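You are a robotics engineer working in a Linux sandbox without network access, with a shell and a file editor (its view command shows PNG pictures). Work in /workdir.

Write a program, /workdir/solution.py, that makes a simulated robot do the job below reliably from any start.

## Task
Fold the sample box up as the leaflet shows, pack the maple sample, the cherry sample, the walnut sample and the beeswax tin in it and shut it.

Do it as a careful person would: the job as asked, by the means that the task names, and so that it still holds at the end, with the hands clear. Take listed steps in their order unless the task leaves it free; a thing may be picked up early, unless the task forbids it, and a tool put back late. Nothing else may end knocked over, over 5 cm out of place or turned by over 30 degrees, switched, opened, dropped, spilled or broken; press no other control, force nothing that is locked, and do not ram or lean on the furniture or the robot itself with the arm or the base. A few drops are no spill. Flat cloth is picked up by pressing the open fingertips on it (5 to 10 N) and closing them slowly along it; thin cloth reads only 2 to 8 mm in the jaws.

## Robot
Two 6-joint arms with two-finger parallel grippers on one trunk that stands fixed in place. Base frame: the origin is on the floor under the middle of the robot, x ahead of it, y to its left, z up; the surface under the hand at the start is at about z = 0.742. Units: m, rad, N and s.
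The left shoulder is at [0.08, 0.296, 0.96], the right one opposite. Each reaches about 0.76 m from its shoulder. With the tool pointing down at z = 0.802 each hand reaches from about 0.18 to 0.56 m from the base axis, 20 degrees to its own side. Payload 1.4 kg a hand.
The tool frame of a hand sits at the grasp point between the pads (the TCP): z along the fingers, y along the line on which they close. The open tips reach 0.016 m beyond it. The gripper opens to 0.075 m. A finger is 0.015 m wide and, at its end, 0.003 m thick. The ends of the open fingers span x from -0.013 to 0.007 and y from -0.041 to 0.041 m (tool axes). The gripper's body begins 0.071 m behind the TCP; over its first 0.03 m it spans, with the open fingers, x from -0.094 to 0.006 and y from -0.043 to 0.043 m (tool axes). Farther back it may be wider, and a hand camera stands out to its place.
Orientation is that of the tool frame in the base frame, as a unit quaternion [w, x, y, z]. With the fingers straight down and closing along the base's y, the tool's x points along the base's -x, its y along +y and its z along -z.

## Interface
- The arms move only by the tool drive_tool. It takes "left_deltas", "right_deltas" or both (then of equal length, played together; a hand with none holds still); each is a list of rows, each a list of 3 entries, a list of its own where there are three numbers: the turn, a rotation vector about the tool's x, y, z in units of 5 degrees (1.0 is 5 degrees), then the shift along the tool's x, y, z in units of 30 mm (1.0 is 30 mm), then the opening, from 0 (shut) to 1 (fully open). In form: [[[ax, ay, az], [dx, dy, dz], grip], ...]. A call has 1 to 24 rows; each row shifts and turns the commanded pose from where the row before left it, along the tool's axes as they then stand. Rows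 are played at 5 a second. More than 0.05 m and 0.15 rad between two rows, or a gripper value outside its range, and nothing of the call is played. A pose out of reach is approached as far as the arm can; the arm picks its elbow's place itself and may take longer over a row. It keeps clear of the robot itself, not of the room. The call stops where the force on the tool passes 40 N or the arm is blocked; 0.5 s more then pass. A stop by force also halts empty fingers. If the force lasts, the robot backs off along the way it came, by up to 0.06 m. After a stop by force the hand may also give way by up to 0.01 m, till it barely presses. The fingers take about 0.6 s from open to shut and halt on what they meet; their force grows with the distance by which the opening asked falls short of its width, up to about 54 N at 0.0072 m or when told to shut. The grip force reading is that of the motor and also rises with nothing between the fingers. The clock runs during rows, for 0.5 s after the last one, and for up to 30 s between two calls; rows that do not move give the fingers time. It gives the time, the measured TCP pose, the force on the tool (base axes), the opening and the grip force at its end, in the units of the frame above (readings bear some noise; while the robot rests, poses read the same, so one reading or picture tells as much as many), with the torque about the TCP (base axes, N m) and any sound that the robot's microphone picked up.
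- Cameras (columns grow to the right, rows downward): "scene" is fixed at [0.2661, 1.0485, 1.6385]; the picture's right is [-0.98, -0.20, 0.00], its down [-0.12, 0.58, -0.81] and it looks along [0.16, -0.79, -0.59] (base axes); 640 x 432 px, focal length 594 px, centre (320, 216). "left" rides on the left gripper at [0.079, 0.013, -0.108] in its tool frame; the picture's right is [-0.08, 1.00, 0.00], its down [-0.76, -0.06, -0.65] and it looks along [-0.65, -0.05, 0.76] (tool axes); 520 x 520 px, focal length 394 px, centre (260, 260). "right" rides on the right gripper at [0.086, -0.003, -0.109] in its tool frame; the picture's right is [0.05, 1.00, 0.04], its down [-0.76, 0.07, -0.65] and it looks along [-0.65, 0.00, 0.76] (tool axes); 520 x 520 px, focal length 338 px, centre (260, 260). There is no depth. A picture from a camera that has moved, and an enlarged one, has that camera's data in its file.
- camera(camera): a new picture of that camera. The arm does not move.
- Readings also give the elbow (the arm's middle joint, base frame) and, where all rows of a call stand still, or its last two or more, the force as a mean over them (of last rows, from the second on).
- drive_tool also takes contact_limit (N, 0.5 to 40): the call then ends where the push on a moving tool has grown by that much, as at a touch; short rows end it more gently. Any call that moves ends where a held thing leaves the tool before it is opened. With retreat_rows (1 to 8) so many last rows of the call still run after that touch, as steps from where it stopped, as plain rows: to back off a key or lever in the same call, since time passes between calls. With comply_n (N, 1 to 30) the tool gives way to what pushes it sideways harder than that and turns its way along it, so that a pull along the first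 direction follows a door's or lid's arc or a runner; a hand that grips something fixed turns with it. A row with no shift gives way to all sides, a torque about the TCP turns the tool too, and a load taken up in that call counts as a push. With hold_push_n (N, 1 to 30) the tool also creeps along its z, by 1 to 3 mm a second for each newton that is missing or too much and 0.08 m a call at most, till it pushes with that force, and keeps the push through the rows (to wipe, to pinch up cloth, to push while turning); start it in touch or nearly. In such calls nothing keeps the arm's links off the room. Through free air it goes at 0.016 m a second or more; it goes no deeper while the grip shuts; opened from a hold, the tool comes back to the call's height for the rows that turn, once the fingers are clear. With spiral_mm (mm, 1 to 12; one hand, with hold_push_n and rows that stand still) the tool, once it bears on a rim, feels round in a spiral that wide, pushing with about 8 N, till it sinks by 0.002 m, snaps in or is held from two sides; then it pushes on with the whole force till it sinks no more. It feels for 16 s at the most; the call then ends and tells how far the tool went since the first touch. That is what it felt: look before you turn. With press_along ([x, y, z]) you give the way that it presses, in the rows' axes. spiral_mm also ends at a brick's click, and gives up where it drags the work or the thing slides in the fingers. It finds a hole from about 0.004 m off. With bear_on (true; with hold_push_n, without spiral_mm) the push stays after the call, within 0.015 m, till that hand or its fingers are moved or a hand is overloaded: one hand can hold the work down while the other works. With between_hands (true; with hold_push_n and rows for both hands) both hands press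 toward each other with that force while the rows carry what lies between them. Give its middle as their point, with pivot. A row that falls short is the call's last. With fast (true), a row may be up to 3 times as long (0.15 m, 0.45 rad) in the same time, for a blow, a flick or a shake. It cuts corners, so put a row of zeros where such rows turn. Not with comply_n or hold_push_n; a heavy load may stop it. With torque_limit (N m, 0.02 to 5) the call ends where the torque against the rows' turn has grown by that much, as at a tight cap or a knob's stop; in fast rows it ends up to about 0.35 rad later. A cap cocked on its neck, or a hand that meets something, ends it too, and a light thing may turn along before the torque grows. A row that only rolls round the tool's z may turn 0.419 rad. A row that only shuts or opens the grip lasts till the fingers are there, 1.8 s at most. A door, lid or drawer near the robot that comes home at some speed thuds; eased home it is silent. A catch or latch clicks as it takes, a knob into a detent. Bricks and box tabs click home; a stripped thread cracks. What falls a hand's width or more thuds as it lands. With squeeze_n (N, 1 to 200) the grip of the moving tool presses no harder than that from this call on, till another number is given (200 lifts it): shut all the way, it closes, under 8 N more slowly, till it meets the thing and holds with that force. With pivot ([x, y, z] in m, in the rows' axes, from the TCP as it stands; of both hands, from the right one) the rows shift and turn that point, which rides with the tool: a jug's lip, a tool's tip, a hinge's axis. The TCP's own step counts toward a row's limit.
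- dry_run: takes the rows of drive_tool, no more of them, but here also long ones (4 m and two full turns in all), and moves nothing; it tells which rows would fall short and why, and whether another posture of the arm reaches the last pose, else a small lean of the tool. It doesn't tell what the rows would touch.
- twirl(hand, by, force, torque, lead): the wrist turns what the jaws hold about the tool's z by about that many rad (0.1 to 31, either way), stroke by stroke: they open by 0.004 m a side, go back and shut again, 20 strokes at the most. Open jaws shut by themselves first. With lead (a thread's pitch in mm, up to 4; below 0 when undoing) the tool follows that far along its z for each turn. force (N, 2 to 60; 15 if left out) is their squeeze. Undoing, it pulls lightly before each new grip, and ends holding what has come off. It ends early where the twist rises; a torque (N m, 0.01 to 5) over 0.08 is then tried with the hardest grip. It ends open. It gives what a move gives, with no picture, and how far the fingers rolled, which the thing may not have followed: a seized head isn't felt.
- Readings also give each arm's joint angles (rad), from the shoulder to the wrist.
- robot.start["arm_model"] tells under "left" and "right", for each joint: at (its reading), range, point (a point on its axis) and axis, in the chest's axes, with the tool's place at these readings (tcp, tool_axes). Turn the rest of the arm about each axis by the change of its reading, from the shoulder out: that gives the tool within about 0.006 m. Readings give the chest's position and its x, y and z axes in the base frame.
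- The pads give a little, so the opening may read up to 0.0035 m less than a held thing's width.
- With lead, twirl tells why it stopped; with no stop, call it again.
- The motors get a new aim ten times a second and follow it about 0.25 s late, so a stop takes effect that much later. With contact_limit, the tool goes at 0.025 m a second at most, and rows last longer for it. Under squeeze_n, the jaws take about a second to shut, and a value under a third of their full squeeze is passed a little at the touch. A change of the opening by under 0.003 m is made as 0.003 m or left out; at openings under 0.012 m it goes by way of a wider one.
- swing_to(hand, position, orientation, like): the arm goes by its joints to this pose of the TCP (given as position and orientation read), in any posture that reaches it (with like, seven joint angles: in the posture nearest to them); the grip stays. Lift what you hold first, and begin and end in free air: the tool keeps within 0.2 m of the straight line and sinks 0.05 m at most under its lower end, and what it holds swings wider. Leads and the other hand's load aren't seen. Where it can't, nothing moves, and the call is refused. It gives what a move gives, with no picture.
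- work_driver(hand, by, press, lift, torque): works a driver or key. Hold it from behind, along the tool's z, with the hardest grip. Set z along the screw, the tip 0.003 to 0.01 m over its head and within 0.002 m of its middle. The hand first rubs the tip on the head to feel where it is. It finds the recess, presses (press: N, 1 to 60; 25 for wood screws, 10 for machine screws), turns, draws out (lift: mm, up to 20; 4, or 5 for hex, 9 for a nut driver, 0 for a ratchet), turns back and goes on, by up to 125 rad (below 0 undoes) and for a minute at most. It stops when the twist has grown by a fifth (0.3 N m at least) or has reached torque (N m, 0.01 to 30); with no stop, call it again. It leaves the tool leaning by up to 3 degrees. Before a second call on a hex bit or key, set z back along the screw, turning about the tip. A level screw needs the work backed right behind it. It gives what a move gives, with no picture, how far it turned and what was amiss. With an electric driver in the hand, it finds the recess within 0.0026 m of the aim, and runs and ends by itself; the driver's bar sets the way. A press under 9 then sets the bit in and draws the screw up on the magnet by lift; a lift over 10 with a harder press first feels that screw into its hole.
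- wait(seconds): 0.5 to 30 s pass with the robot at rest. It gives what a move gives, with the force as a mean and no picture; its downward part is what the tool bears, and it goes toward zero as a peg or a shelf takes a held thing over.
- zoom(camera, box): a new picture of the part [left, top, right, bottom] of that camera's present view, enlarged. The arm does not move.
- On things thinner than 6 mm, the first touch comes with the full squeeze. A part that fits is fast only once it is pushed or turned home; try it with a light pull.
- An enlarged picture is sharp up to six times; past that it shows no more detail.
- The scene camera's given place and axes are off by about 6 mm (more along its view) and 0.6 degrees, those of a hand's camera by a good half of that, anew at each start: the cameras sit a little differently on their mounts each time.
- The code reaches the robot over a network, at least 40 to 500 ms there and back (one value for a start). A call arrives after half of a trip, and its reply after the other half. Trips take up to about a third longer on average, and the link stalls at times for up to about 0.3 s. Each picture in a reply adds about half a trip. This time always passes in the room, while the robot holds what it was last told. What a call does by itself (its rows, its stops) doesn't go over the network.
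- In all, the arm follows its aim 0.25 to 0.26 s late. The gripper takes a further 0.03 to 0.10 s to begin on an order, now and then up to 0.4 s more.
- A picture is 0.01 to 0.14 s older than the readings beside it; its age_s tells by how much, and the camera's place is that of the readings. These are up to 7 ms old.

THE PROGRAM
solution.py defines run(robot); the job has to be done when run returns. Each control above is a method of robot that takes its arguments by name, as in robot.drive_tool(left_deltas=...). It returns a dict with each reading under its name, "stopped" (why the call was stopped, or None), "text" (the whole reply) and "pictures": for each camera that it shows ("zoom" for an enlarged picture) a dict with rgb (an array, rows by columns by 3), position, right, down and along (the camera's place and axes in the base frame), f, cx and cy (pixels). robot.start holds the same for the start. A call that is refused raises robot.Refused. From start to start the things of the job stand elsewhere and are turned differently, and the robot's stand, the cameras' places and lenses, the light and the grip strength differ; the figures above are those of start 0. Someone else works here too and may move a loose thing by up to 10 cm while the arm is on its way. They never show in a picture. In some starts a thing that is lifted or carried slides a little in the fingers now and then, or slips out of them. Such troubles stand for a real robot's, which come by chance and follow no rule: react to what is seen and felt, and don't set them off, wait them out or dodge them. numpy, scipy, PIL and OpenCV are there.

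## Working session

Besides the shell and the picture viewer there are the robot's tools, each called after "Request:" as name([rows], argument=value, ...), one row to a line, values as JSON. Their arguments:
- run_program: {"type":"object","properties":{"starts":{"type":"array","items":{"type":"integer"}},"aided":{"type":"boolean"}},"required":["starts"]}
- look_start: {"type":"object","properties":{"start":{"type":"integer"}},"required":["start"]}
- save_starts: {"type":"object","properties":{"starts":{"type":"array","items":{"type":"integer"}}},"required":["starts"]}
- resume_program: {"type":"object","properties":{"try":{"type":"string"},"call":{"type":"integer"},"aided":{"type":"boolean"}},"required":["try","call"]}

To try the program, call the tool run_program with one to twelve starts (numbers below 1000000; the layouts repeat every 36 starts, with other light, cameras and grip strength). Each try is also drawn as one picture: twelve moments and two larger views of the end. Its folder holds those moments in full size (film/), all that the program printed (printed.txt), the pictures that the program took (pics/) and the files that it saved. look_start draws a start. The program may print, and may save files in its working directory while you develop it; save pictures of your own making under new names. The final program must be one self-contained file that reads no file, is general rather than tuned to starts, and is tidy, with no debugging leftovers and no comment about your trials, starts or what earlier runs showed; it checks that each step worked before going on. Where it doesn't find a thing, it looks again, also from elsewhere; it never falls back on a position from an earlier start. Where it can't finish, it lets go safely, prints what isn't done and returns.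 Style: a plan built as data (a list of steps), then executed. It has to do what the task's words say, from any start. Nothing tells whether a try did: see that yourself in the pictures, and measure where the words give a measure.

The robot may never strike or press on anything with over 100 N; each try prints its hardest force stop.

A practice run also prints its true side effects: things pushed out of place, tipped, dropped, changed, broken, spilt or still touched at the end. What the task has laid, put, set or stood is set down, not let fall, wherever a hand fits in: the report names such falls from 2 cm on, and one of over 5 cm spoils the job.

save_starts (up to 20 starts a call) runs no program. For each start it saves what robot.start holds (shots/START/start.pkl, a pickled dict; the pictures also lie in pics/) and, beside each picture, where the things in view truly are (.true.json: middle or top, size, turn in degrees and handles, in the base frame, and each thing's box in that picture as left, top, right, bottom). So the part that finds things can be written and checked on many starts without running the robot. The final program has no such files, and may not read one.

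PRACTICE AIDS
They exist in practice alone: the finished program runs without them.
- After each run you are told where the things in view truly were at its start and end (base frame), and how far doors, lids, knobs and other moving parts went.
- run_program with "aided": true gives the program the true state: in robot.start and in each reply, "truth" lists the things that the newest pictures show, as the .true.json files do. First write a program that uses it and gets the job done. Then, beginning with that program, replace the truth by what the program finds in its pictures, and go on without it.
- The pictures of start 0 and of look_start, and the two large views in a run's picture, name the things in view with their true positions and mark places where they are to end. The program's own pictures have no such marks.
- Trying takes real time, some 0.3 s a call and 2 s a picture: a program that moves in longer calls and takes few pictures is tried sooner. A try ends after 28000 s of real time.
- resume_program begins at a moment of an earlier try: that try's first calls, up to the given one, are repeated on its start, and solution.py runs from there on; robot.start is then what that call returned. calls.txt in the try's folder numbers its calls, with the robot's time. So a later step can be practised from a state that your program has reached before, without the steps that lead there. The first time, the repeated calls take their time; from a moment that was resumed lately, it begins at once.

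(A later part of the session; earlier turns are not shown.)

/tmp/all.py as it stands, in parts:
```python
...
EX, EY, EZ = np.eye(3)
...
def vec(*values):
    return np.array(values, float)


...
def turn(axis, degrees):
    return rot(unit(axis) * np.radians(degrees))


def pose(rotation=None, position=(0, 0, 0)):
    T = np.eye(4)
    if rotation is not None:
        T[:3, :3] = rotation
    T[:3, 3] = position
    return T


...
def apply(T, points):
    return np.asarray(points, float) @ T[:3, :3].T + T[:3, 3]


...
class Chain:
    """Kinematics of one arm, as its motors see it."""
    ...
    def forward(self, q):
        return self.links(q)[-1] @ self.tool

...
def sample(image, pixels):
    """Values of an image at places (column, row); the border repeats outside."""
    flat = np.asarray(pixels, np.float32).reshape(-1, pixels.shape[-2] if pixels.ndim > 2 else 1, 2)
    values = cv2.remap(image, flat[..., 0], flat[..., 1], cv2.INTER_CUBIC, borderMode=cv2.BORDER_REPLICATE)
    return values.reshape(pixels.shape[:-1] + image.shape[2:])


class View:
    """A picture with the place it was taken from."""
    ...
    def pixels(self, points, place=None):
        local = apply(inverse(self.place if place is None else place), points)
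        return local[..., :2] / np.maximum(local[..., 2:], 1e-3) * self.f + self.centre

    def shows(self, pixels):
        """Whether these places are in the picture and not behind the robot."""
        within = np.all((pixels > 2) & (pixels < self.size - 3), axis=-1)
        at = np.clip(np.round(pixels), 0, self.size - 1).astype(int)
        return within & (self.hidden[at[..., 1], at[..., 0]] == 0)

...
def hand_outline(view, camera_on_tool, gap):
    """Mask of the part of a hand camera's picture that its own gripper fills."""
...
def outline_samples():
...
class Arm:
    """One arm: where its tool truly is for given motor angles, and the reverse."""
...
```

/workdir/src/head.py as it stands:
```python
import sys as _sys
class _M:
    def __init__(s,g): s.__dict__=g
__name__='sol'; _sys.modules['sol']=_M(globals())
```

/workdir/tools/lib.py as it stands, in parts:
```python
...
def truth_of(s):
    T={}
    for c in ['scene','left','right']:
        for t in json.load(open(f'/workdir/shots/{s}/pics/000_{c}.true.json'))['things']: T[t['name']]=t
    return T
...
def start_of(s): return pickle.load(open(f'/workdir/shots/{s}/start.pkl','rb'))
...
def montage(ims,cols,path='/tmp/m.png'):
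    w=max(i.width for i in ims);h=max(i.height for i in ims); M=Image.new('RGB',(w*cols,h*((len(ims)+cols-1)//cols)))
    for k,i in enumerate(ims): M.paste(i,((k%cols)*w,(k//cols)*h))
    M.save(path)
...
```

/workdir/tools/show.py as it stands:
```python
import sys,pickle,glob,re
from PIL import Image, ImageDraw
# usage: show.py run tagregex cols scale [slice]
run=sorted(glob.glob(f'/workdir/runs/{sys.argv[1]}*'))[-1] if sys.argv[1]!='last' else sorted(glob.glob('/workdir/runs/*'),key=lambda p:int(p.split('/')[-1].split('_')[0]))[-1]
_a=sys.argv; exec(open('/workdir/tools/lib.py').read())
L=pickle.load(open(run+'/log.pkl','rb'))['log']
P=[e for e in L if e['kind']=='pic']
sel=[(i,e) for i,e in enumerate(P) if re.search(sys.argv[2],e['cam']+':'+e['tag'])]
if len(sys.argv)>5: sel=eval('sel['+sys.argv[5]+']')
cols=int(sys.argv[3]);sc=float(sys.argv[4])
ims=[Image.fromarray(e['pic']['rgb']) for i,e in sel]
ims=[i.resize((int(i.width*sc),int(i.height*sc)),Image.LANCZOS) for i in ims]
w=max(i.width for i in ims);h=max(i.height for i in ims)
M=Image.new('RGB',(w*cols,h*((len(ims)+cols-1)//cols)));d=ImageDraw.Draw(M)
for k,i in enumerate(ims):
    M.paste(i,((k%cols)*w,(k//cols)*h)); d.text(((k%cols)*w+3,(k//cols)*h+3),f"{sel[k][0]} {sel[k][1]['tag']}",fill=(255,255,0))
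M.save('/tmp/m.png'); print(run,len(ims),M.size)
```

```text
truly, at the start (base frame, m): sample box middle [0.458, -0.133, 0.741], turned 12.0 degrees; maple sample middle [0.596, 0.245, 0.748], turned -57.0 degrees; sample box inside top [0.458, -0.132, 0.742], turned 12.0 degrees; cherry sample middle [0.674, 0.186, 0.748], turned -142.0 degrees; walnut sample middle [0.528, 0.397, 0.748], turned -63.0 degrees; beeswax tin middle [0.412, -0.528, 0.749], turned 179.0 degrees; sample box left back ear middle [0.316, -0.054, 0.741], turned to 0.0 degrees (shut 90.0, open 0.0); sample box left side middle [0.339, -0.159, 0.741], turned to 0.0 degrees (shut 90.0, open 0.0); sample box lid flap middle [0.394, 0.167, 0.741], turned to 0.0 degrees (shut 90.0, open 0.0); sample box left lid wing middle [0.304, 0.051, 0.741], turned to 0.0 degrees (shut 90.0, open 0.0); sample box back wall middle [0.436, -0.028, 0.741], turned to -0.0 degrees (shut 90.0, open 0.0); sample box lid middle [0.414, 0.071, 0.741], turned to -0.0 degrees (shut 90.0, open 0.0); sample box left front ear middle [0.361, -0.264, 0.741], turned to -0.0 degrees (shut 90.0, open 0.0); sample box front wall middle [0.48, -0.238, 0.741], turned to -0.0 degrees (shut 90.0, open 0.0); sample box wall top middle [0.486, -0.266, 0.741], turned to -0.0 degrees (shut 90.0, open 0.0); sample box right lid wing middle [0.523, 0.098, 0.741], turned to 0.0 degrees (shut 90.0, open 0.0)
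truly, at the end (base frame, m): sample box middle [0.458, -0.133, 0.741], turned 12.0 degrees; maple sample middle [0.596, 0.245, 0.748], turned -57.0 degrees; sample box inside top [0.458, -0.132, 0.742], turned 12.0 degrees; cherry sample middle [0.674, 0.186, 0.748], turned -142.0 degrees; walnut sample middle [0.528, 0.397, 0.748], turned -63.0 degrees; beeswax tin middle [0.412, -0.528, 0.749], turned 179.0 degrees; sample box left front ear middle [0.361, -0.264, 0.741], turned to -0.0 degrees (shut 90.0, open 0.0); sample box left side middle [0.339, -0.159, 0.741], turned to 0.0 degrees (shut 90.0, open 0.0); sample box lid flap middle [0.394, 0.167, 0.741], turned to 0.0 degrees (shut 90.0, open 0.0); sample box inner wall middle [0.492, -0.294, 0.741], turned to -0.0 degrees (shut 90.0, open 0.0); sample box wall top middle [0.486, -0.266, 0.741], turned to -0.0 degrees (shut 90.0, open 0.0); sample box front wall middle [0.48, -0.238, 0.741], turned to -0.0 degrees (shut 90.0, open 0.0); sample box lid middle [0.414, 0.071, 0.741], turned to -0.0 degrees (shut 90.0, open 0.0)
truly, parts that move: sample box left back ear turns from 90 (shut) to 0 (open) degrees: 0 at the start, 0 to 0 on the way, 0 at the end; sample box left side turns from 90 (shut) to 0 (open) degrees: 0 at the start, 0 to 0 on the way, 0 at the end; sample box lid flap turns from 90 (shut) to 0 (open) degrees: 0 at the start, 0 to 0 on the way, 0 at the end; sample box left lid wing turns from 90 (shut) to 0 (open) degrees: 0 at the start, 0 to 0 on the way, 0 at the end; sample box back wall turns from 90 (shut) to 0 (open) degrees: -0 at the start, -0 to -0 on the way, -0 at the end; sample box lid turns from 90 (shut) to 0 (open) degrees: -0 at the start, -0 to -0 on the way, -0 at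 the end; sample box left front ear turns from 90 (shut) to 0 (open) degrees: -0 at the start, -0 to -0 on the way, -0 at the end; sample box front wall turns from 90 (shut) to 0 (open) degrees: -0 at the start, -0 to -0 on the way, -0 at the end

start 55: the program ran to its end; ended at 45 s after 27 calls; force stops 0; side effects: none; picture: runs/072_start55/film.png
truly, at the start (base frame, m): sample box middle [0.365, -0.087, 0.733], turned 173.0 degrees; maple sample middle [0.531, 0.121, 0.74], turned 163.0 degrees; sample box inside top [0.365, -0.089, 0.734], turned 173.0 degrees; cherry sample middle [0.289, 0.231, 0.74], turned 69.0 degrees; walnut sample middle [0.573, 0.2, 0.74], turned -39.0 degrees; beeswax tin middle [0.364, -0.462, 0.74], turned -58.0 degrees; sample box back wall middle [0.351, -0.194, 0.733], turned to -0.0 degrees (shut 90.0, open 0.0); sample box right back ear middle [0.23, -0.178, 0.733], turned to 0.0 degrees (shut 90.0, open 0.0); sample box right side middle [0.244, -0.072, 0.733], turned to 0.0 degrees (shut 90.0, open 0.0); sample box lid middle [0.338, -0.295, 0.733], turned to 0.0 degrees (shut 90.0, open 0.0); sample box right lid wing middle [0.227, -0.284, 0.733], turned to 0.0 degrees (shut 90.0, open 0.0); sample box left back ear middle [0.472, -0.209, 0.733], turned to 0.0 degrees (shut 90.0, open 0.0); sample box front wall middle [0.379, 0.019, 0.733], turned to -0.0 degrees (shut 90.0, open 0.0); sample box right front ear middle [0.258, 0.035, 0.733], turned to -0.0 degrees (shut 90.0, open 0.0); sample box left side middle [0.486, -0.103, 0.733], turned to 0.0 degrees (shut 90.0, open 0.0); sample box wall top middle [0.382, 0.048, 0.733], turned to -0.0 degrees (shut 90.0, open 0.0)
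truly, at the end (base frame, m): sample box middle [0.365, -0.087, 0.733], turned 173.0 degrees; maple sample middle [0.531, 0.121, 0.74], turned 163.0 degrees; sample box inside top [0.365, -0.089, 0.734], turned 173.0 degrees; cherry sample middle [0.289, 0.231, 0.74], turned 69.0 degrees; walnut sample middle [0.573, 0.2, 0.74], turned -39.0 degrees; beeswax tin middle [0.364, -0.462, 0.74], turned -58.0 degrees; sample box right lid wing middle [0.227, -0.284, 0.733], turned to 0.0 degrees (shut 90.0, open 0.0); sample box lid flap middle [0.326, -0.392, 0.733], turned to 0.0 degrees (shut 90.0, open 0.0); sample box lid middle [0.338, -0.295, 0.733], turned to 0.0 degrees (shut 90.0, open 0.0); sample box right back ear middle [0.23, -0.178, 0.733], turned to 0.0 degrees (shut 90.0, open 0.0); sample box back wall middle [0.351, -0.194, 0.733], turned to -0.0 degrees (shut 90.0, open 0.0); sample box left lid wing middle [0.449, -0.313, 0.733], turned to 0.0 degrees (shut 90.0, open 0.0); sample box left back ear middle [0.472, -0.209, 0.733], turned to 0.0 degrees (shut 90.0, open 0.0); sample box inner wall middle [0.386, 0.076, 0.733], turned to -0.0 degrees (shut 90.0, open 0.0); sample box wall top middle [0.382, 0.048, 0.733], turned to -0.0 degrees (shut 90.0, open 0.0)
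truly, parts that move: sample box back wall turns from 90 (shut) to 0 (open) degrees: -0 at the start, -0 to -0 on the way, -0 at the end; sample box right back ear turns from 90 (shut) to 0 (open) degrees: 0 at the start, 0 to 0 on the way, 0 at the end; sample box right side turns from 90 (shut) to 0 (open) degrees: 0 at the start, 0 to 0 on the way, 0 at the end; sample box lid turns from 90 (shut) to 0 (open) degrees: 0 at the start, 0 to 0 on the way, 0 at the end; sample box right lid wing turns from 90 (shut) to 0 (open) degrees: 0 at the start, 0 to 0 on the way, 0 at the end; sample box left back ear turns from 90 (shut) to 0 (open) degrees: 0 at the start, 0 to 0 on the way, 0 at the end; sample box front wall turns from 90 (shut) to 0 (open) degrees: -0 at the start, -0 to -0 on the way, -0 at the end; sample box right front ear turns from 90 (shut) to 0 (open) degrees: -0 at the start, -0 to -0 on the way, -0 at the end

start 57: the program ran to its end; ended at 47 s after 27 calls; force stops 0; side effects: none; picture: runs/072_start57/film.png
truly, at the start (base frame, m): sample box middle [0.48, 0.195, 0.746], turned -175.0 degrees; maple sample middle [0.559, 0.418, 0.754], turned -20.0 degrees; sample box inside top [0.48, 0.194, 0.747], turned -175.0 degrees; cherry sample middle [0.301, 0.494, 0.754], turned -129.0 degrees; walnut sample middle [0.452, 0.469, 0.754], turned -36.0 degrees; beeswax tin middle [0.574, -0.281, 0.754], turned -168.0 degrees; sample box right back ear middle [0.369, 0.077, 0.746], turned to 0.0 degrees (shut 90.0, open 0.0); sample box right lid wing middle [0.389, -0.027, 0.746], turned to 0.0 degrees (shut 90.0, open 0.0); sample box right side middle [0.359, 0.184, 0.746], turned to 0.0 degrees (shut 90.0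, open 0.0); sample box back wall middle [0.49, 0.088, 0.746], turned to -0.0 degrees (shut 90.0, open 0.0); sample box lid middle [0.5, -0.013, 0.746], turned to 0.0 degrees (shut 90.0, open 0.0); sample box right front ear middle [0.349, 0.291, 0.746], turned to -0.0 degrees (shut 90.0, open 0.0); sample box lid flap middle [0.509, -0.11, 0.746], turned to 0.0 degrees (shut 90.0, open 0.0); sample box front wall middle [0.47, 0.302, 0.746], turned to -0.0 degrees (shut 90.0, open 0.0); sample box wall top middle [0.467, 0.331, 0.746], turned to -0.0 degrees (shut 90.0, open 0.0); sample box left lid wing middle [0.611, -0.006, 0.746], turned to 0.0 degrees (shut 90.0, open 0.0)
truly, at the end (base frame, m): sample box middle [0.48, 0.195, 0.746], turned -175.0 degrees; maple sample middle [0.559, 0.418, 0.754], turned -20.0 degrees; sample box inside top [0.48, 0.194, 0.747], turned -175.0 degrees; cherry sample middle [0.301, 0.494, 0.754], turned -129.0 degrees; walnut sample middle [0.452, 0.469, 0.754], turned -36.0 degrees; beeswax tin middle [0.574, -0.281, 0.754], turned -168.0 degrees; sample box right front ear middle [0.349, 0.291, 0.746], turned to -0.0 degrees (shut 90.0, open 0.0); sample box right side middle [0.359, 0.184, 0.746], turned to 0.0 degrees (shut 90.0, open 0.0); sample box inner wall middle [0.465, 0.359, 0.746], turned to -0.0 degrees (shut 90.0, open 0.0); sample box wall top middle [0.467, 0.331, 0.746], turned to -0.0 degrees (shut 90.0, open 0.0); sample box front wall middle [0.47, 0.302, 0.746], turned to -0.0 degrees (shut 90.0, open 0.0); sample box right back ear middle [0.369, 0.077, 0.746], turned to 0.0 degrees (shut 90.0, open 0.0)
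truly, parts that move: sample box right back ear turns from 90 (shut) to 0 (open) degrees: 0 at the start, 0 to 0 on the way, 0 at the end; sample box right lid wing turns from 90 (shut) to 0 (open) degrees: 0 at the start, 0 to 0 on the way, 0 at the end; sample box right side turns from 90 (shut) to 0 (open) degrees: 0 at the start, 0 to 0 on the way, 0 at the end; sample box back wall turns from 90 (shut) to 0 (open) degrees: -0 at the start, -0 to -0 on the way, -0 at the end; sample box lid turns from 90 (shut) to 0 (open) degrees: 0 at the start, 0 to 0 on the way, 0 at the end; sample box right front ear turns from 90 (shut) to 0 (open) degrees: -0 at the start, -0 to -0 on the way, -0 at the end; sample box lid flap turns from 90 (shut) to 0 (open) degrees: 0 at the start, 0 to 0 on the way, 0 at the end; sample box front wall turns from 90 (shut) to 0 (open) degrees: -0 at the start, -0 to -0 on the way, -0 at the end

start 60: the program ran to its end; ended at 48 s after 27 calls; force stops 0; side effects: none; picture: runs/072_start60/film.png
truly, at the start (base frame, m): sample box middle [0.335, 0.054, 0.741], turned -165.0 degrees; maple sample middle [0.348, 0.4, 0.749], turned -75.0 degrees; sample box inside top [0.336, 0.052, 0.743], turned -165.0 degrees; cherry sample middle [0.576, 0.198, 0.749], turned 0.0 degrees; walnut sample middle [0.496, 0.39, 0.749], turned 169.0 degrees; beeswax tin middle [0.428, -0.366, 0.749], turned -86.0 degrees; sample box right back ear middle [0.244, -0.08, 0.741], turned to 0.0 degrees (shut 90.0, open 0.0); sample box right side middle [0.217, 0.023, 0.741], turned to 0.0 degrees (shut 90.0, open 0.0); sample box back wall middle [0.362, -0.05, 0.741], turned to -0.0 degrees (shut 90.0, open 0.0);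 sample box right lid wing middle [0.281, -0.18, 0.741], turned to 0.0 degrees (shut 90.0, open 0.0); sample box lid middle [0.388, -0.149, 0.741], turned to 0.0 degrees (shut 90.0, open 0.0); sample box right front ear middle [0.19, 0.127, 0.741], turned to -0.0 degrees (shut 90.0, open 0.0); sample box front wall middle [0.308, 0.158, 0.741], turned to -0.0 degrees (shut 90.0, open 0.0); sample box inner wall middle [0.294, 0.213, 0.741], turned to -0.0 degrees (shut 90.0, open 0.0); sample box wall top middle [0.301, 0.185, 0.741], turned to -0.0 degrees (shut 90.0, open 0.0); sample box left back ear middle [0.48, -0.019, 0.741], turned to 0.0 degrees (shut 90.0, open 0.0)
truly, at the end (base frame, m): sample box middle [0.335, 0.054, 0.741], turned -165.0 degrees; maple sample middle [0.348, 0.4, 0.749], turned -75.0 degrees; sample box inside top [0.336, 0.052, 0.743], turned -165.0 degrees; cherry sample middle [0.576, 0.198, 0.749], turned 0.0 degrees; walnut sample middle [0.496, 0.39, 0.749], turned 169.0 degrees; beeswax tin middle [0.428, -0.366, 0.749], turned -86.0 degrees; sample box inner wall middle [0.294, 0.213, 0.741], turned to -0.0 degrees (shut 90.0, open 0.0); sample box right lid wing middle [0.281, -0.18, 0.741], turned to 0.0 degrees (shut 90.0, open 0.0); sample box wall top middle [0.301, 0.185, 0.741], turned to -0.0 degrees (shut 90.0, open 0.0); sample box front wall middle [0.308, 0.158, 0.741], turned to -0.0 degrees (shut 90.0, open 0.0); sample box right front ear middle [0.19, 0.127, 0.741], turned to -0.0 degrees (shut 90.0, open 0.0); sample box lid flap middle [0.413, -0.243, 0.741], turned to 0.0 degrees (shut 90.0, open 0.0); sample box right back ear middle [0.244, -0.08, 0.741], turned to 0.0 degrees (shut 90.0, open 0.0);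 sample box lid middle [0.388, -0.149, 0.741], turned to 0.0 degrees (shut 90.0, open 0.0); sample box left front ear middle [0.426, 0.188, 0.741], turned to -0.0 degrees (shut 90.0, open 0.0); sample box right side middle [0.217, 0.023, 0.741], turned to 0.0 degrees (shut 90.0, open 0.0)
truly, parts that move: sample box right back ear turns from 90 (shut) to 0 (open) degrees: 0 at the start, 0 to 0 on the way, 0 at the end; sample box right side turns from 90 (shut) to 0 (open) degrees: 0 at the start, 0 to 0 on the way, 0 at the end; sample box back wall turns from 90 (shut) to 0 (open) degrees: -0 at the start, -0 to -0 on the way, -0 at the end; sample box right lid wing turns from 90 (shut) to 0 (open) degrees: 0 at the start, 0 to 0 on the way, 0 at the end; sample box lid turns from 90 (shut) to 0 (open) degrees: 0 at the start, 0 to 0 on the way, 0 at the end; sample box right front ear turns from 90 (shut) to 0 (open) degrees: -0 at the start, -0 to -0 on the way, -0 at the end; sample box front wall turns from 90 (shut) to 0 (open) degrees: -0 at the start, -0 to -0 on the way, -0 at the end; sample box inner wall turns from 90 (shut) to 0 (open) degrees: -0 at the start, -0 to -0 on the way, -0 at the end

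start 62: the program ran to its end; ended at 50 s after 27 calls; force stops 0; side effects: none; picture: runs/072_start62/film.png
truly, at the start (base frame, m): sample box middle [0.355, 0.128, 0.748], turned 156.0 degrees; maple sample middle [0.309, 0.48, 0.756], turned -41.0 degrees; sample box inside top [0.354, 0.127, 0.75], turned 156.0 degrees; cherry sample middle [0.435, 0.434, 0.756], turned 92.0 degrees; walnut sample middle [0.317, 0.358, 0.756], turned -170.0 degrees; beeswax tin middle [0.33, -0.442, 0.757], turned -40.0 degrees; sample box back wall middle [0.312, 0.03, 0.748], turned to -0.0 degrees (shut 90.0, open 0.0); sample box lid middle [0.271, -0.064, 0.748], turned to -0.0 degrees (shut 90.0, open 0.0); sample box right front ear middle [0.286, 0.275, 0.748], turned to -0.0 degrees (shut 90.0, open 0.0); sample box right lid wing middle [0.167, -0.022, 0.748], turned to 0.0 degrees (shut 90.0, open 0.0); sample box right back ear middle [0.2, 0.079, 0.748], turned to 0.0 degrees (shut 90.0, open 0.0); sample box inner wall middle [0.421, 0.279, 0.748], turned to -0.0 degrees (shut 90.0, open 0.0); sample box wall top middle [0.409, 0.253, 0.748], turned to -0.0 degrees (shut 90.0, open 0.0); sample box left lid wing middle [0.372, -0.111, 0.748], turned to 0.0 degrees (shut 90.0, open 0.0); sample box lid flap middle [0.232, -0.153, 0.748], turned to 0.0 degrees (shut 90.0, open 0.0); sample box left back ear middle [0.424, -0.019, 0.748], turned to 0.0 degrees (shut 90.0, open 0.0)
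truly, at the end (base frame, m): sample box middle [0.355, 0.128, 0.748], turned 156.0 degrees; maple sample middle [0.309, 0.48, 0.756], turned -41.0 degrees; sample box inside top [0.354, 0.127, 0.75], turned 156.0 degrees; cherry sample middle [0.435, 0.434, 0.756], turned 92.0 degrees; walnut sample middle [0.317, 0.358, 0.756], turned -170.0 degrees; beeswax tin middle [0.33, -0.442, 0.757], turned -40.0 degrees; sample box right front ear middle [0.286, 0.275, 0.748], turned to -0.0 degrees (shut 90.0, open 0.0); sample box right side middle [0.243, 0.177, 0.748], turned to 0.0 degrees (shut 90.0, open 0.0); sample box lid flap middle [0.232, -0.153, 0.748], turned to 0.0 degrees (shut 90.0, open 0.0); sample box wall top middle [0.409, 0.253, 0.748], turned to -0.0 degrees (shut 90.0, open 0.0); sample box inner wall middle [0.421, 0.279, 0.748], turned to -0.0 degrees (shut 90.0, open 0.0); sample box front wall middle [0.398, 0.226, 0.748], turned to -0.0 degrees (shut 90.0, open 0.0); sample box left lid wing middle [0.372, -0.111, 0.748], turned to 0.0 degrees (shut 90.0, open 0.0); sample box lid middle [0.271, -0.064, 0.748], turned to -0.0 degrees (shut 90.0, open 0.0); sample box back wall middle [0.312, 0.03, 0.748], turned to -0.0 degrees (shut 90.0, open 0.0); sample box left front ear middle [0.51, 0.178, 0.748], turned to -0.0 degrees (shut 90.0, open 0.0)
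truly, parts that move: sample box back wall turns from 90 (shut) to 0 (open) degrees: -0 at the start, -0 to -0 on the way, -0 at the end; sample box lid turns from 90 (shut) to 0 (open) degrees: -0 at the start, -0 to -0 on the way, -0 at the end; sample box right front ear turns from 90 (shut) to 0 (open) degrees: -0 at the start, -0 to -0 on the way, -0 at the end; sample box right lid wing turns from 90 (shut) to 0 (open) degrees: 0 at the start, 0 to 0 on the way, 0 at the end; sample box right back ear turns from 90 (shut) to 0 (open) degrees: 0 at the start, 0 to 0 on the way, 0 at the end; sample box inner wall turns from 90 (shut) to 0 (open) degrees: -0 at the start, -0 to -0 on the way, -0 at the end; sample box wall top turns from 90 (shut) to 0 (open) degrees: -0 at the start, -0 to -0 on the way, -0 at the end; sample box left lid wing turns from 90 (shut) to 0 (open) degrees: 0 at the start, 0 to 0 on the way, 0 at the end

start 69: the program ran to its end; ended at 50 s after 27 calls; force stops 0; side effects: none; picture: runs/072_start69/film.png
truly, at the start (base frame, m): sample box middle [0.4, 0.123, 0.741], turned -161.0 degrees; maple sample middle [0.44, 0.413, 0.748], turned -64.0 degrees; sample box inside top [0.401, 0.122, 0.742], turned -161.0 degrees; cherry sample middle [0.283, 0.439, 0.748], turned -177.0 degrees; walnut sample middle [0.528, 0.575, 0.748], turned -13.0 degrees; beeswax tin middle [0.436, -0.27, 0.749], turned -29.0 degrees; sample box right lid wing middle [0.362, -0.114, 0.741], turned to 0.0 degrees (shut 90.0, open 0.0); sample box lid flap middle [0.498, -0.167, 0.741], turned to 0.0 degrees (shut 90.0, open 0.0); sample box lid middle [0.467, -0.075, 0.741], turned to 0.0 degrees (shut 90.0, open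 0.0); sample box inner wall middle [0.348, 0.279, 0.741], turned to -0.0 degrees (shut 90.0, open 0.0); sample box wall top middle [0.357, 0.252, 0.741], turned to -0.0 degrees (shut 90.0, open 0.0); sample box back wall middle [0.435, 0.022, 0.741], turned to -0.0 degrees (shut 90.0, open 0.0)
truly, at the end (base frame, m): sample box middle [0.4, 0.123, 0.741], turned -161.0 degrees; maple sample middle [0.44, 0.413, 0.748], turned -64.0 degrees; sample box inside top [0.401, 0.122, 0.742], turned -161.0 degrees; cherry sample middle [0.283, 0.439, 0.748], turned -177.0 degrees; walnut sample middle [0.528, 0.575, 0.748], turned -13.0 degrees; beeswax tin middle [0.436, -0.27, 0.749], turned -29.0 degrees; sample box inner wall middle [0.348, 0.279, 0.741], turned to -0.0 degrees (shut 90.0, open 0.0); sample box right front ear middle [0.25, 0.186, 0.741], turned to -0.0 degrees (shut 90.0, open 0.0); sample box wall top middle [0.357, 0.252, 0.741], turned to -0.0 degrees (shut 90.0, open 0.0); sample box front wall middle [0.366, 0.225, 0.741], turned to -0.0 degrees (shut 90.0, open 0.0); sample box right side middle [0.284, 0.084, 0.741], turned to 0.0 degrees (shut 90.0, open 0.0); sample box right lid wing middle [0.362, -0.114, 0.741], turned to 0.0 degrees (shut 90.0, open 0.0); sample box left front ear middle [0.481, 0.264, 0.741], turned to -0.0 degrees (shut 90.0, open 0.0); sample box lid flap middle [0.498, -0.167, 0.741], turned to 0.0 degrees (shut 90.0, open 0.0); sample box right back ear middle [0.319, -0.017, 0.741], turned to 0.0 degrees (shut 90.0, open 0.0); sample box left side middle [0.516, 0.162, 0.741], turned to 0.0 degrees (shut 90.0, open 0.0)
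truly, parts that move: sample box right lid wing turns from 90 (shut) to 0 (open) degrees: 0 at the start, 0 to 0 on the way, 0 at the end; sample box lid flap turns from 90 (shut) to 0 (open) degrees: 0 at the start, 0 to 0 on the way, 0 at the end; sample box lid turns from 90 (shut) to 0 (open) degrees: 0 at the start, 0 to 0 on the way, 0 at the end; sample box inner wall turns from 90 (shut) to 0 (open) degrees: -0 at the start, -0 to -0 on the way, -0 at the end; sample box wall top turns from 90 (shut) to 0 (open) degrees: -0 at the start, -0 to -0 on the way, -0 at the end; sample box back wall turns from 90 (shut) to 0 (open) degrees: -0 at the start, -0 to -0 on the way, -0 at the end; sample box right front ear turns from 90 (shut) to 0 (open) degrees: -0 at the start, -0 to -0 on the way, -0 at the end; sample box front wall turns from 90 (shut) to 0 (open) degrees: -0 at the start, -0 to -0 on the way, -0 at the end
```

```bash
cd /workdir && ./out; ls runs | tail -12; python3 tools/show.py '*start55' 'left|right' 5 0.72
```

```text
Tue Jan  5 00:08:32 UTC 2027
/workdir/runs/072_start69
072_start36
072_start39
072_start42
072_start43
072_start45
072_start46
072_start53
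072_start55
072_start57
072_start60
072_start62
072_start69
/workdir/runs/072_start55 10 (1870, 748)
```

View /tmp/m.png

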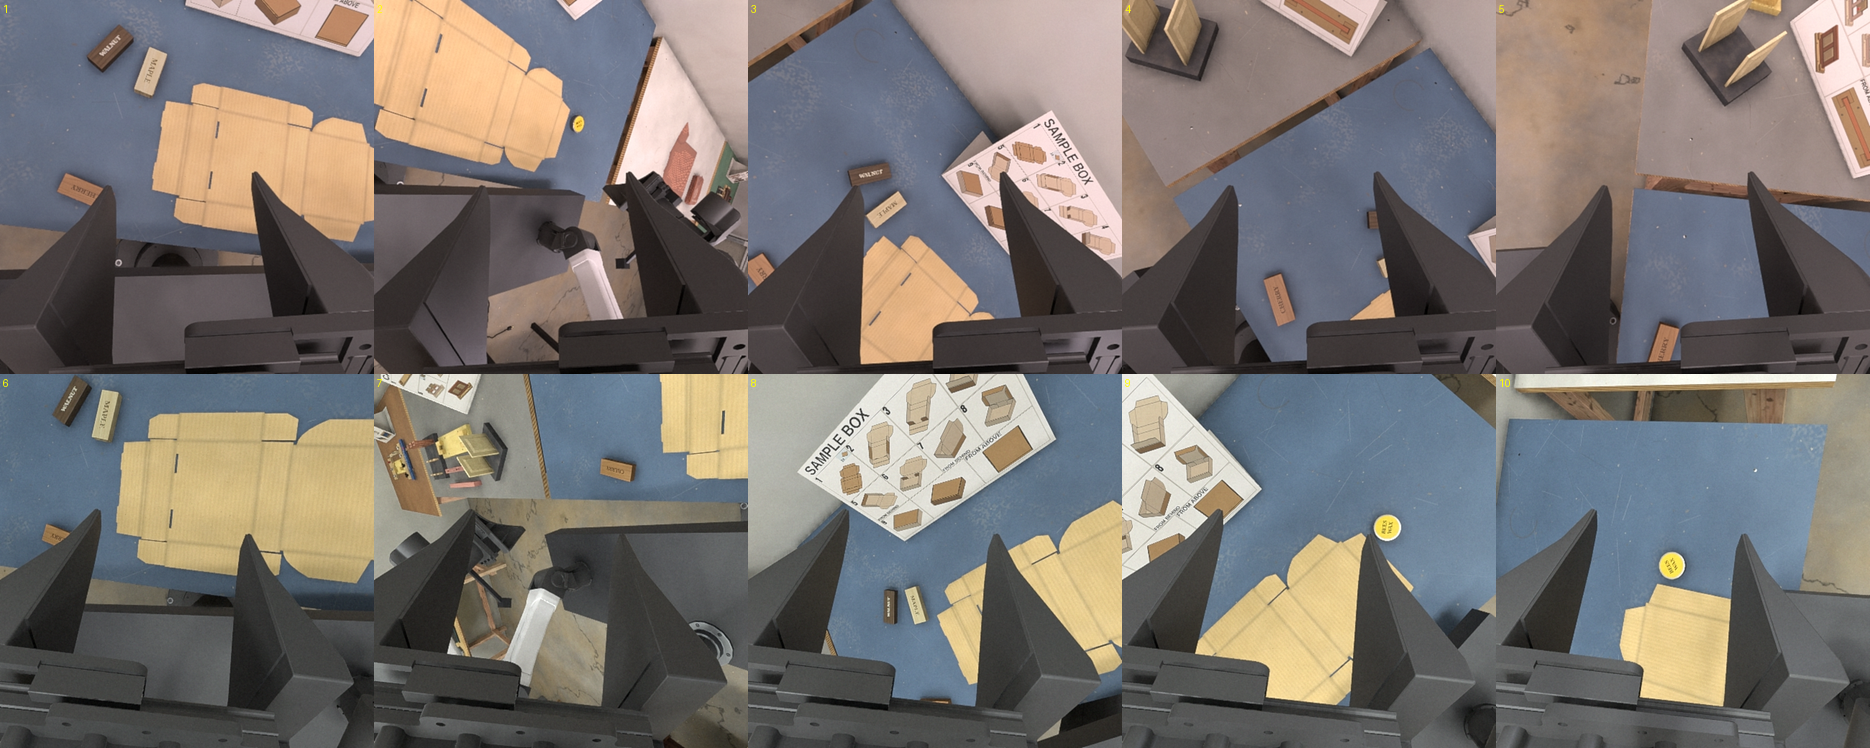

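```bash
cd /workdir && cat > /tmp/c.py <<'E'
exec(open('/workdir/tools/lib.py').read())
R={}
for d in sorted(glob.glob('runs/072_*')):
    D=pickle.load(open(d+'/log.pkl','rb')); st=D['start']; s=int(d.split('start')[1])%36; T=truth_of(s); b=T['sample box']; B=pose(turn(EZ,b['yaw']),b['centre']); pts,nr=outline_samples()
    for cam in ('left','right','scene'):
        C={}
        for e in D['log']:
            if e['kind']!='pic' or e['cam']!=cam: continue
            v=View(e['pic'],cam)
            if cam!='scene': v.hidden=hand_outline(v,Arm(st,cam).mount,.075)
            for k,P in (('card',pts-nr*.04),('table',pts+nr*.04)):
                px=v.pixels(apply(B,P)); C.setdefault(k,[]).extend(sample(v.smooth,px)[v.shows(px)])
            for n,t in e['truth'].items():
                if n.endswith(('sample','tin')) and 'box' in t:
                    l,u,r,dn=t['box']; w=min(r-l,dn-u)*.2; px=np.array([((l+r)/2+i*w,(u+dn)/2+j*w) for i in np.linspace(-1,1,5) for j in np.linspace(-1,1,5)])
                    if v.shows(px).all(): C.setdefault(n,[]).extend(sample(v.smooth,px))
        C={k:np.median(a,0) for k,a in C.items()}; W=lambda c:(c[0]-c[2])/(c[0]+c[2]+20)
        for k,c in C.items(): R.setdefault((cam=='scene',k),[]).append([W(c),(W(c)-W(C['table']))/(W(C['card'])-W(C['table'])),*(c/C['card'])])
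for k,a in sorted(R.items()):
    a=np.array(a); print(k,len(a),'min',a.min(0),'med',np.median(a,0),'max',a.max(0))
c=Chain(start_of(0),'left'); d=Chain(start_of(0),'right'); q=vec(0.4,0.1,1.0,1.3,1.9,-1.9); print(c.forward(q)); q[4]=np.pi-q[4]; print(d.forward(q))
E
python3 /tmp/c.py
```

```text
(False, 'card') 24 min [0.14 1.   1.   1.   1.  ] med [0.2 1.  1.  1.  1. ] max [0.31 1.   1.   1.   1.  ]
(False, 'table') 24 min [-0.17  0.    0.41  0.58  0.86] med [-0.11  0.    0.51  0.69  1.  ] max [-0.02  0.    0.62  0.82  1.27]
(True, 'card') 12 min [0.08 1.   1.   1.   1.  ] med [0.21 1.   1.   1.   1.  ] max [0.24 1.   1.   1.   1.  ]
(True, 'table') 12 min [-0.17  0.    0.45  0.57  0.87] med [-0.12  0.    0.48  0.64  0.98] max [0.02 0.   0.86 0.97 1.31]
[[ 0.38  0.59  0.71  0.46]
 [ 0.81 -0.58  0.05  0.23]
 [ 0.44  0.56 -0.7   1.24]
 [ 0.    0.    0.    1.  ]]
[[ 0.76 -0.46  0.46  0.44]
 [-0.65 -0.53  0.55 -0.13]
 [-0.01 -0.72 -0.7   1.22]
 [ 0.    0.    0.    1.  ]]
```

```bash
cd /workdir && cat > /tmp/c.py <<'E'
exec(open('/workdir/tools/lib.py').read())
ims=[]
for n in ('maple sample','cherry sample','walnut sample','beeswax tin'):
  for d in sorted(glob.glob('runs/072_*')):
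    D=pickle.load(open(d+'/log.pkl','rb')); st=D['start']; T={}
    P=[e for e in D['log'] if e['kind']=='pic' and e['cam']!='scene']
    for e in P: T.update(e['truth'])
    best=None
    for e in P:
        v=View(e['pic'],e['cam']); v.hidden=cv2.dilate(hand_outline(v,Arm(st,e['cam']).mount,.075),np.ones((50,50))); px=v.pixels(np.array([T[n]['centre']]))
        dist=np.linalg.norm(v.place[:3,3]-T[n]['centre'])
        if v.shows(px)[0] and px.min()>45 and px.max()<475 and (best is None or dist<best[0]): best=(dist,v,px[0])
    _,v,(x,y)=best; ims.append(Image.fromarray(v.rgb.astype(np.uint8)).crop((x-52,y-52,x+52,y+52)).resize((156,156),Image.LANCZOS))
montage(ims,12)
E
python3 /tmp/c.py
```

```text
(no output)
```

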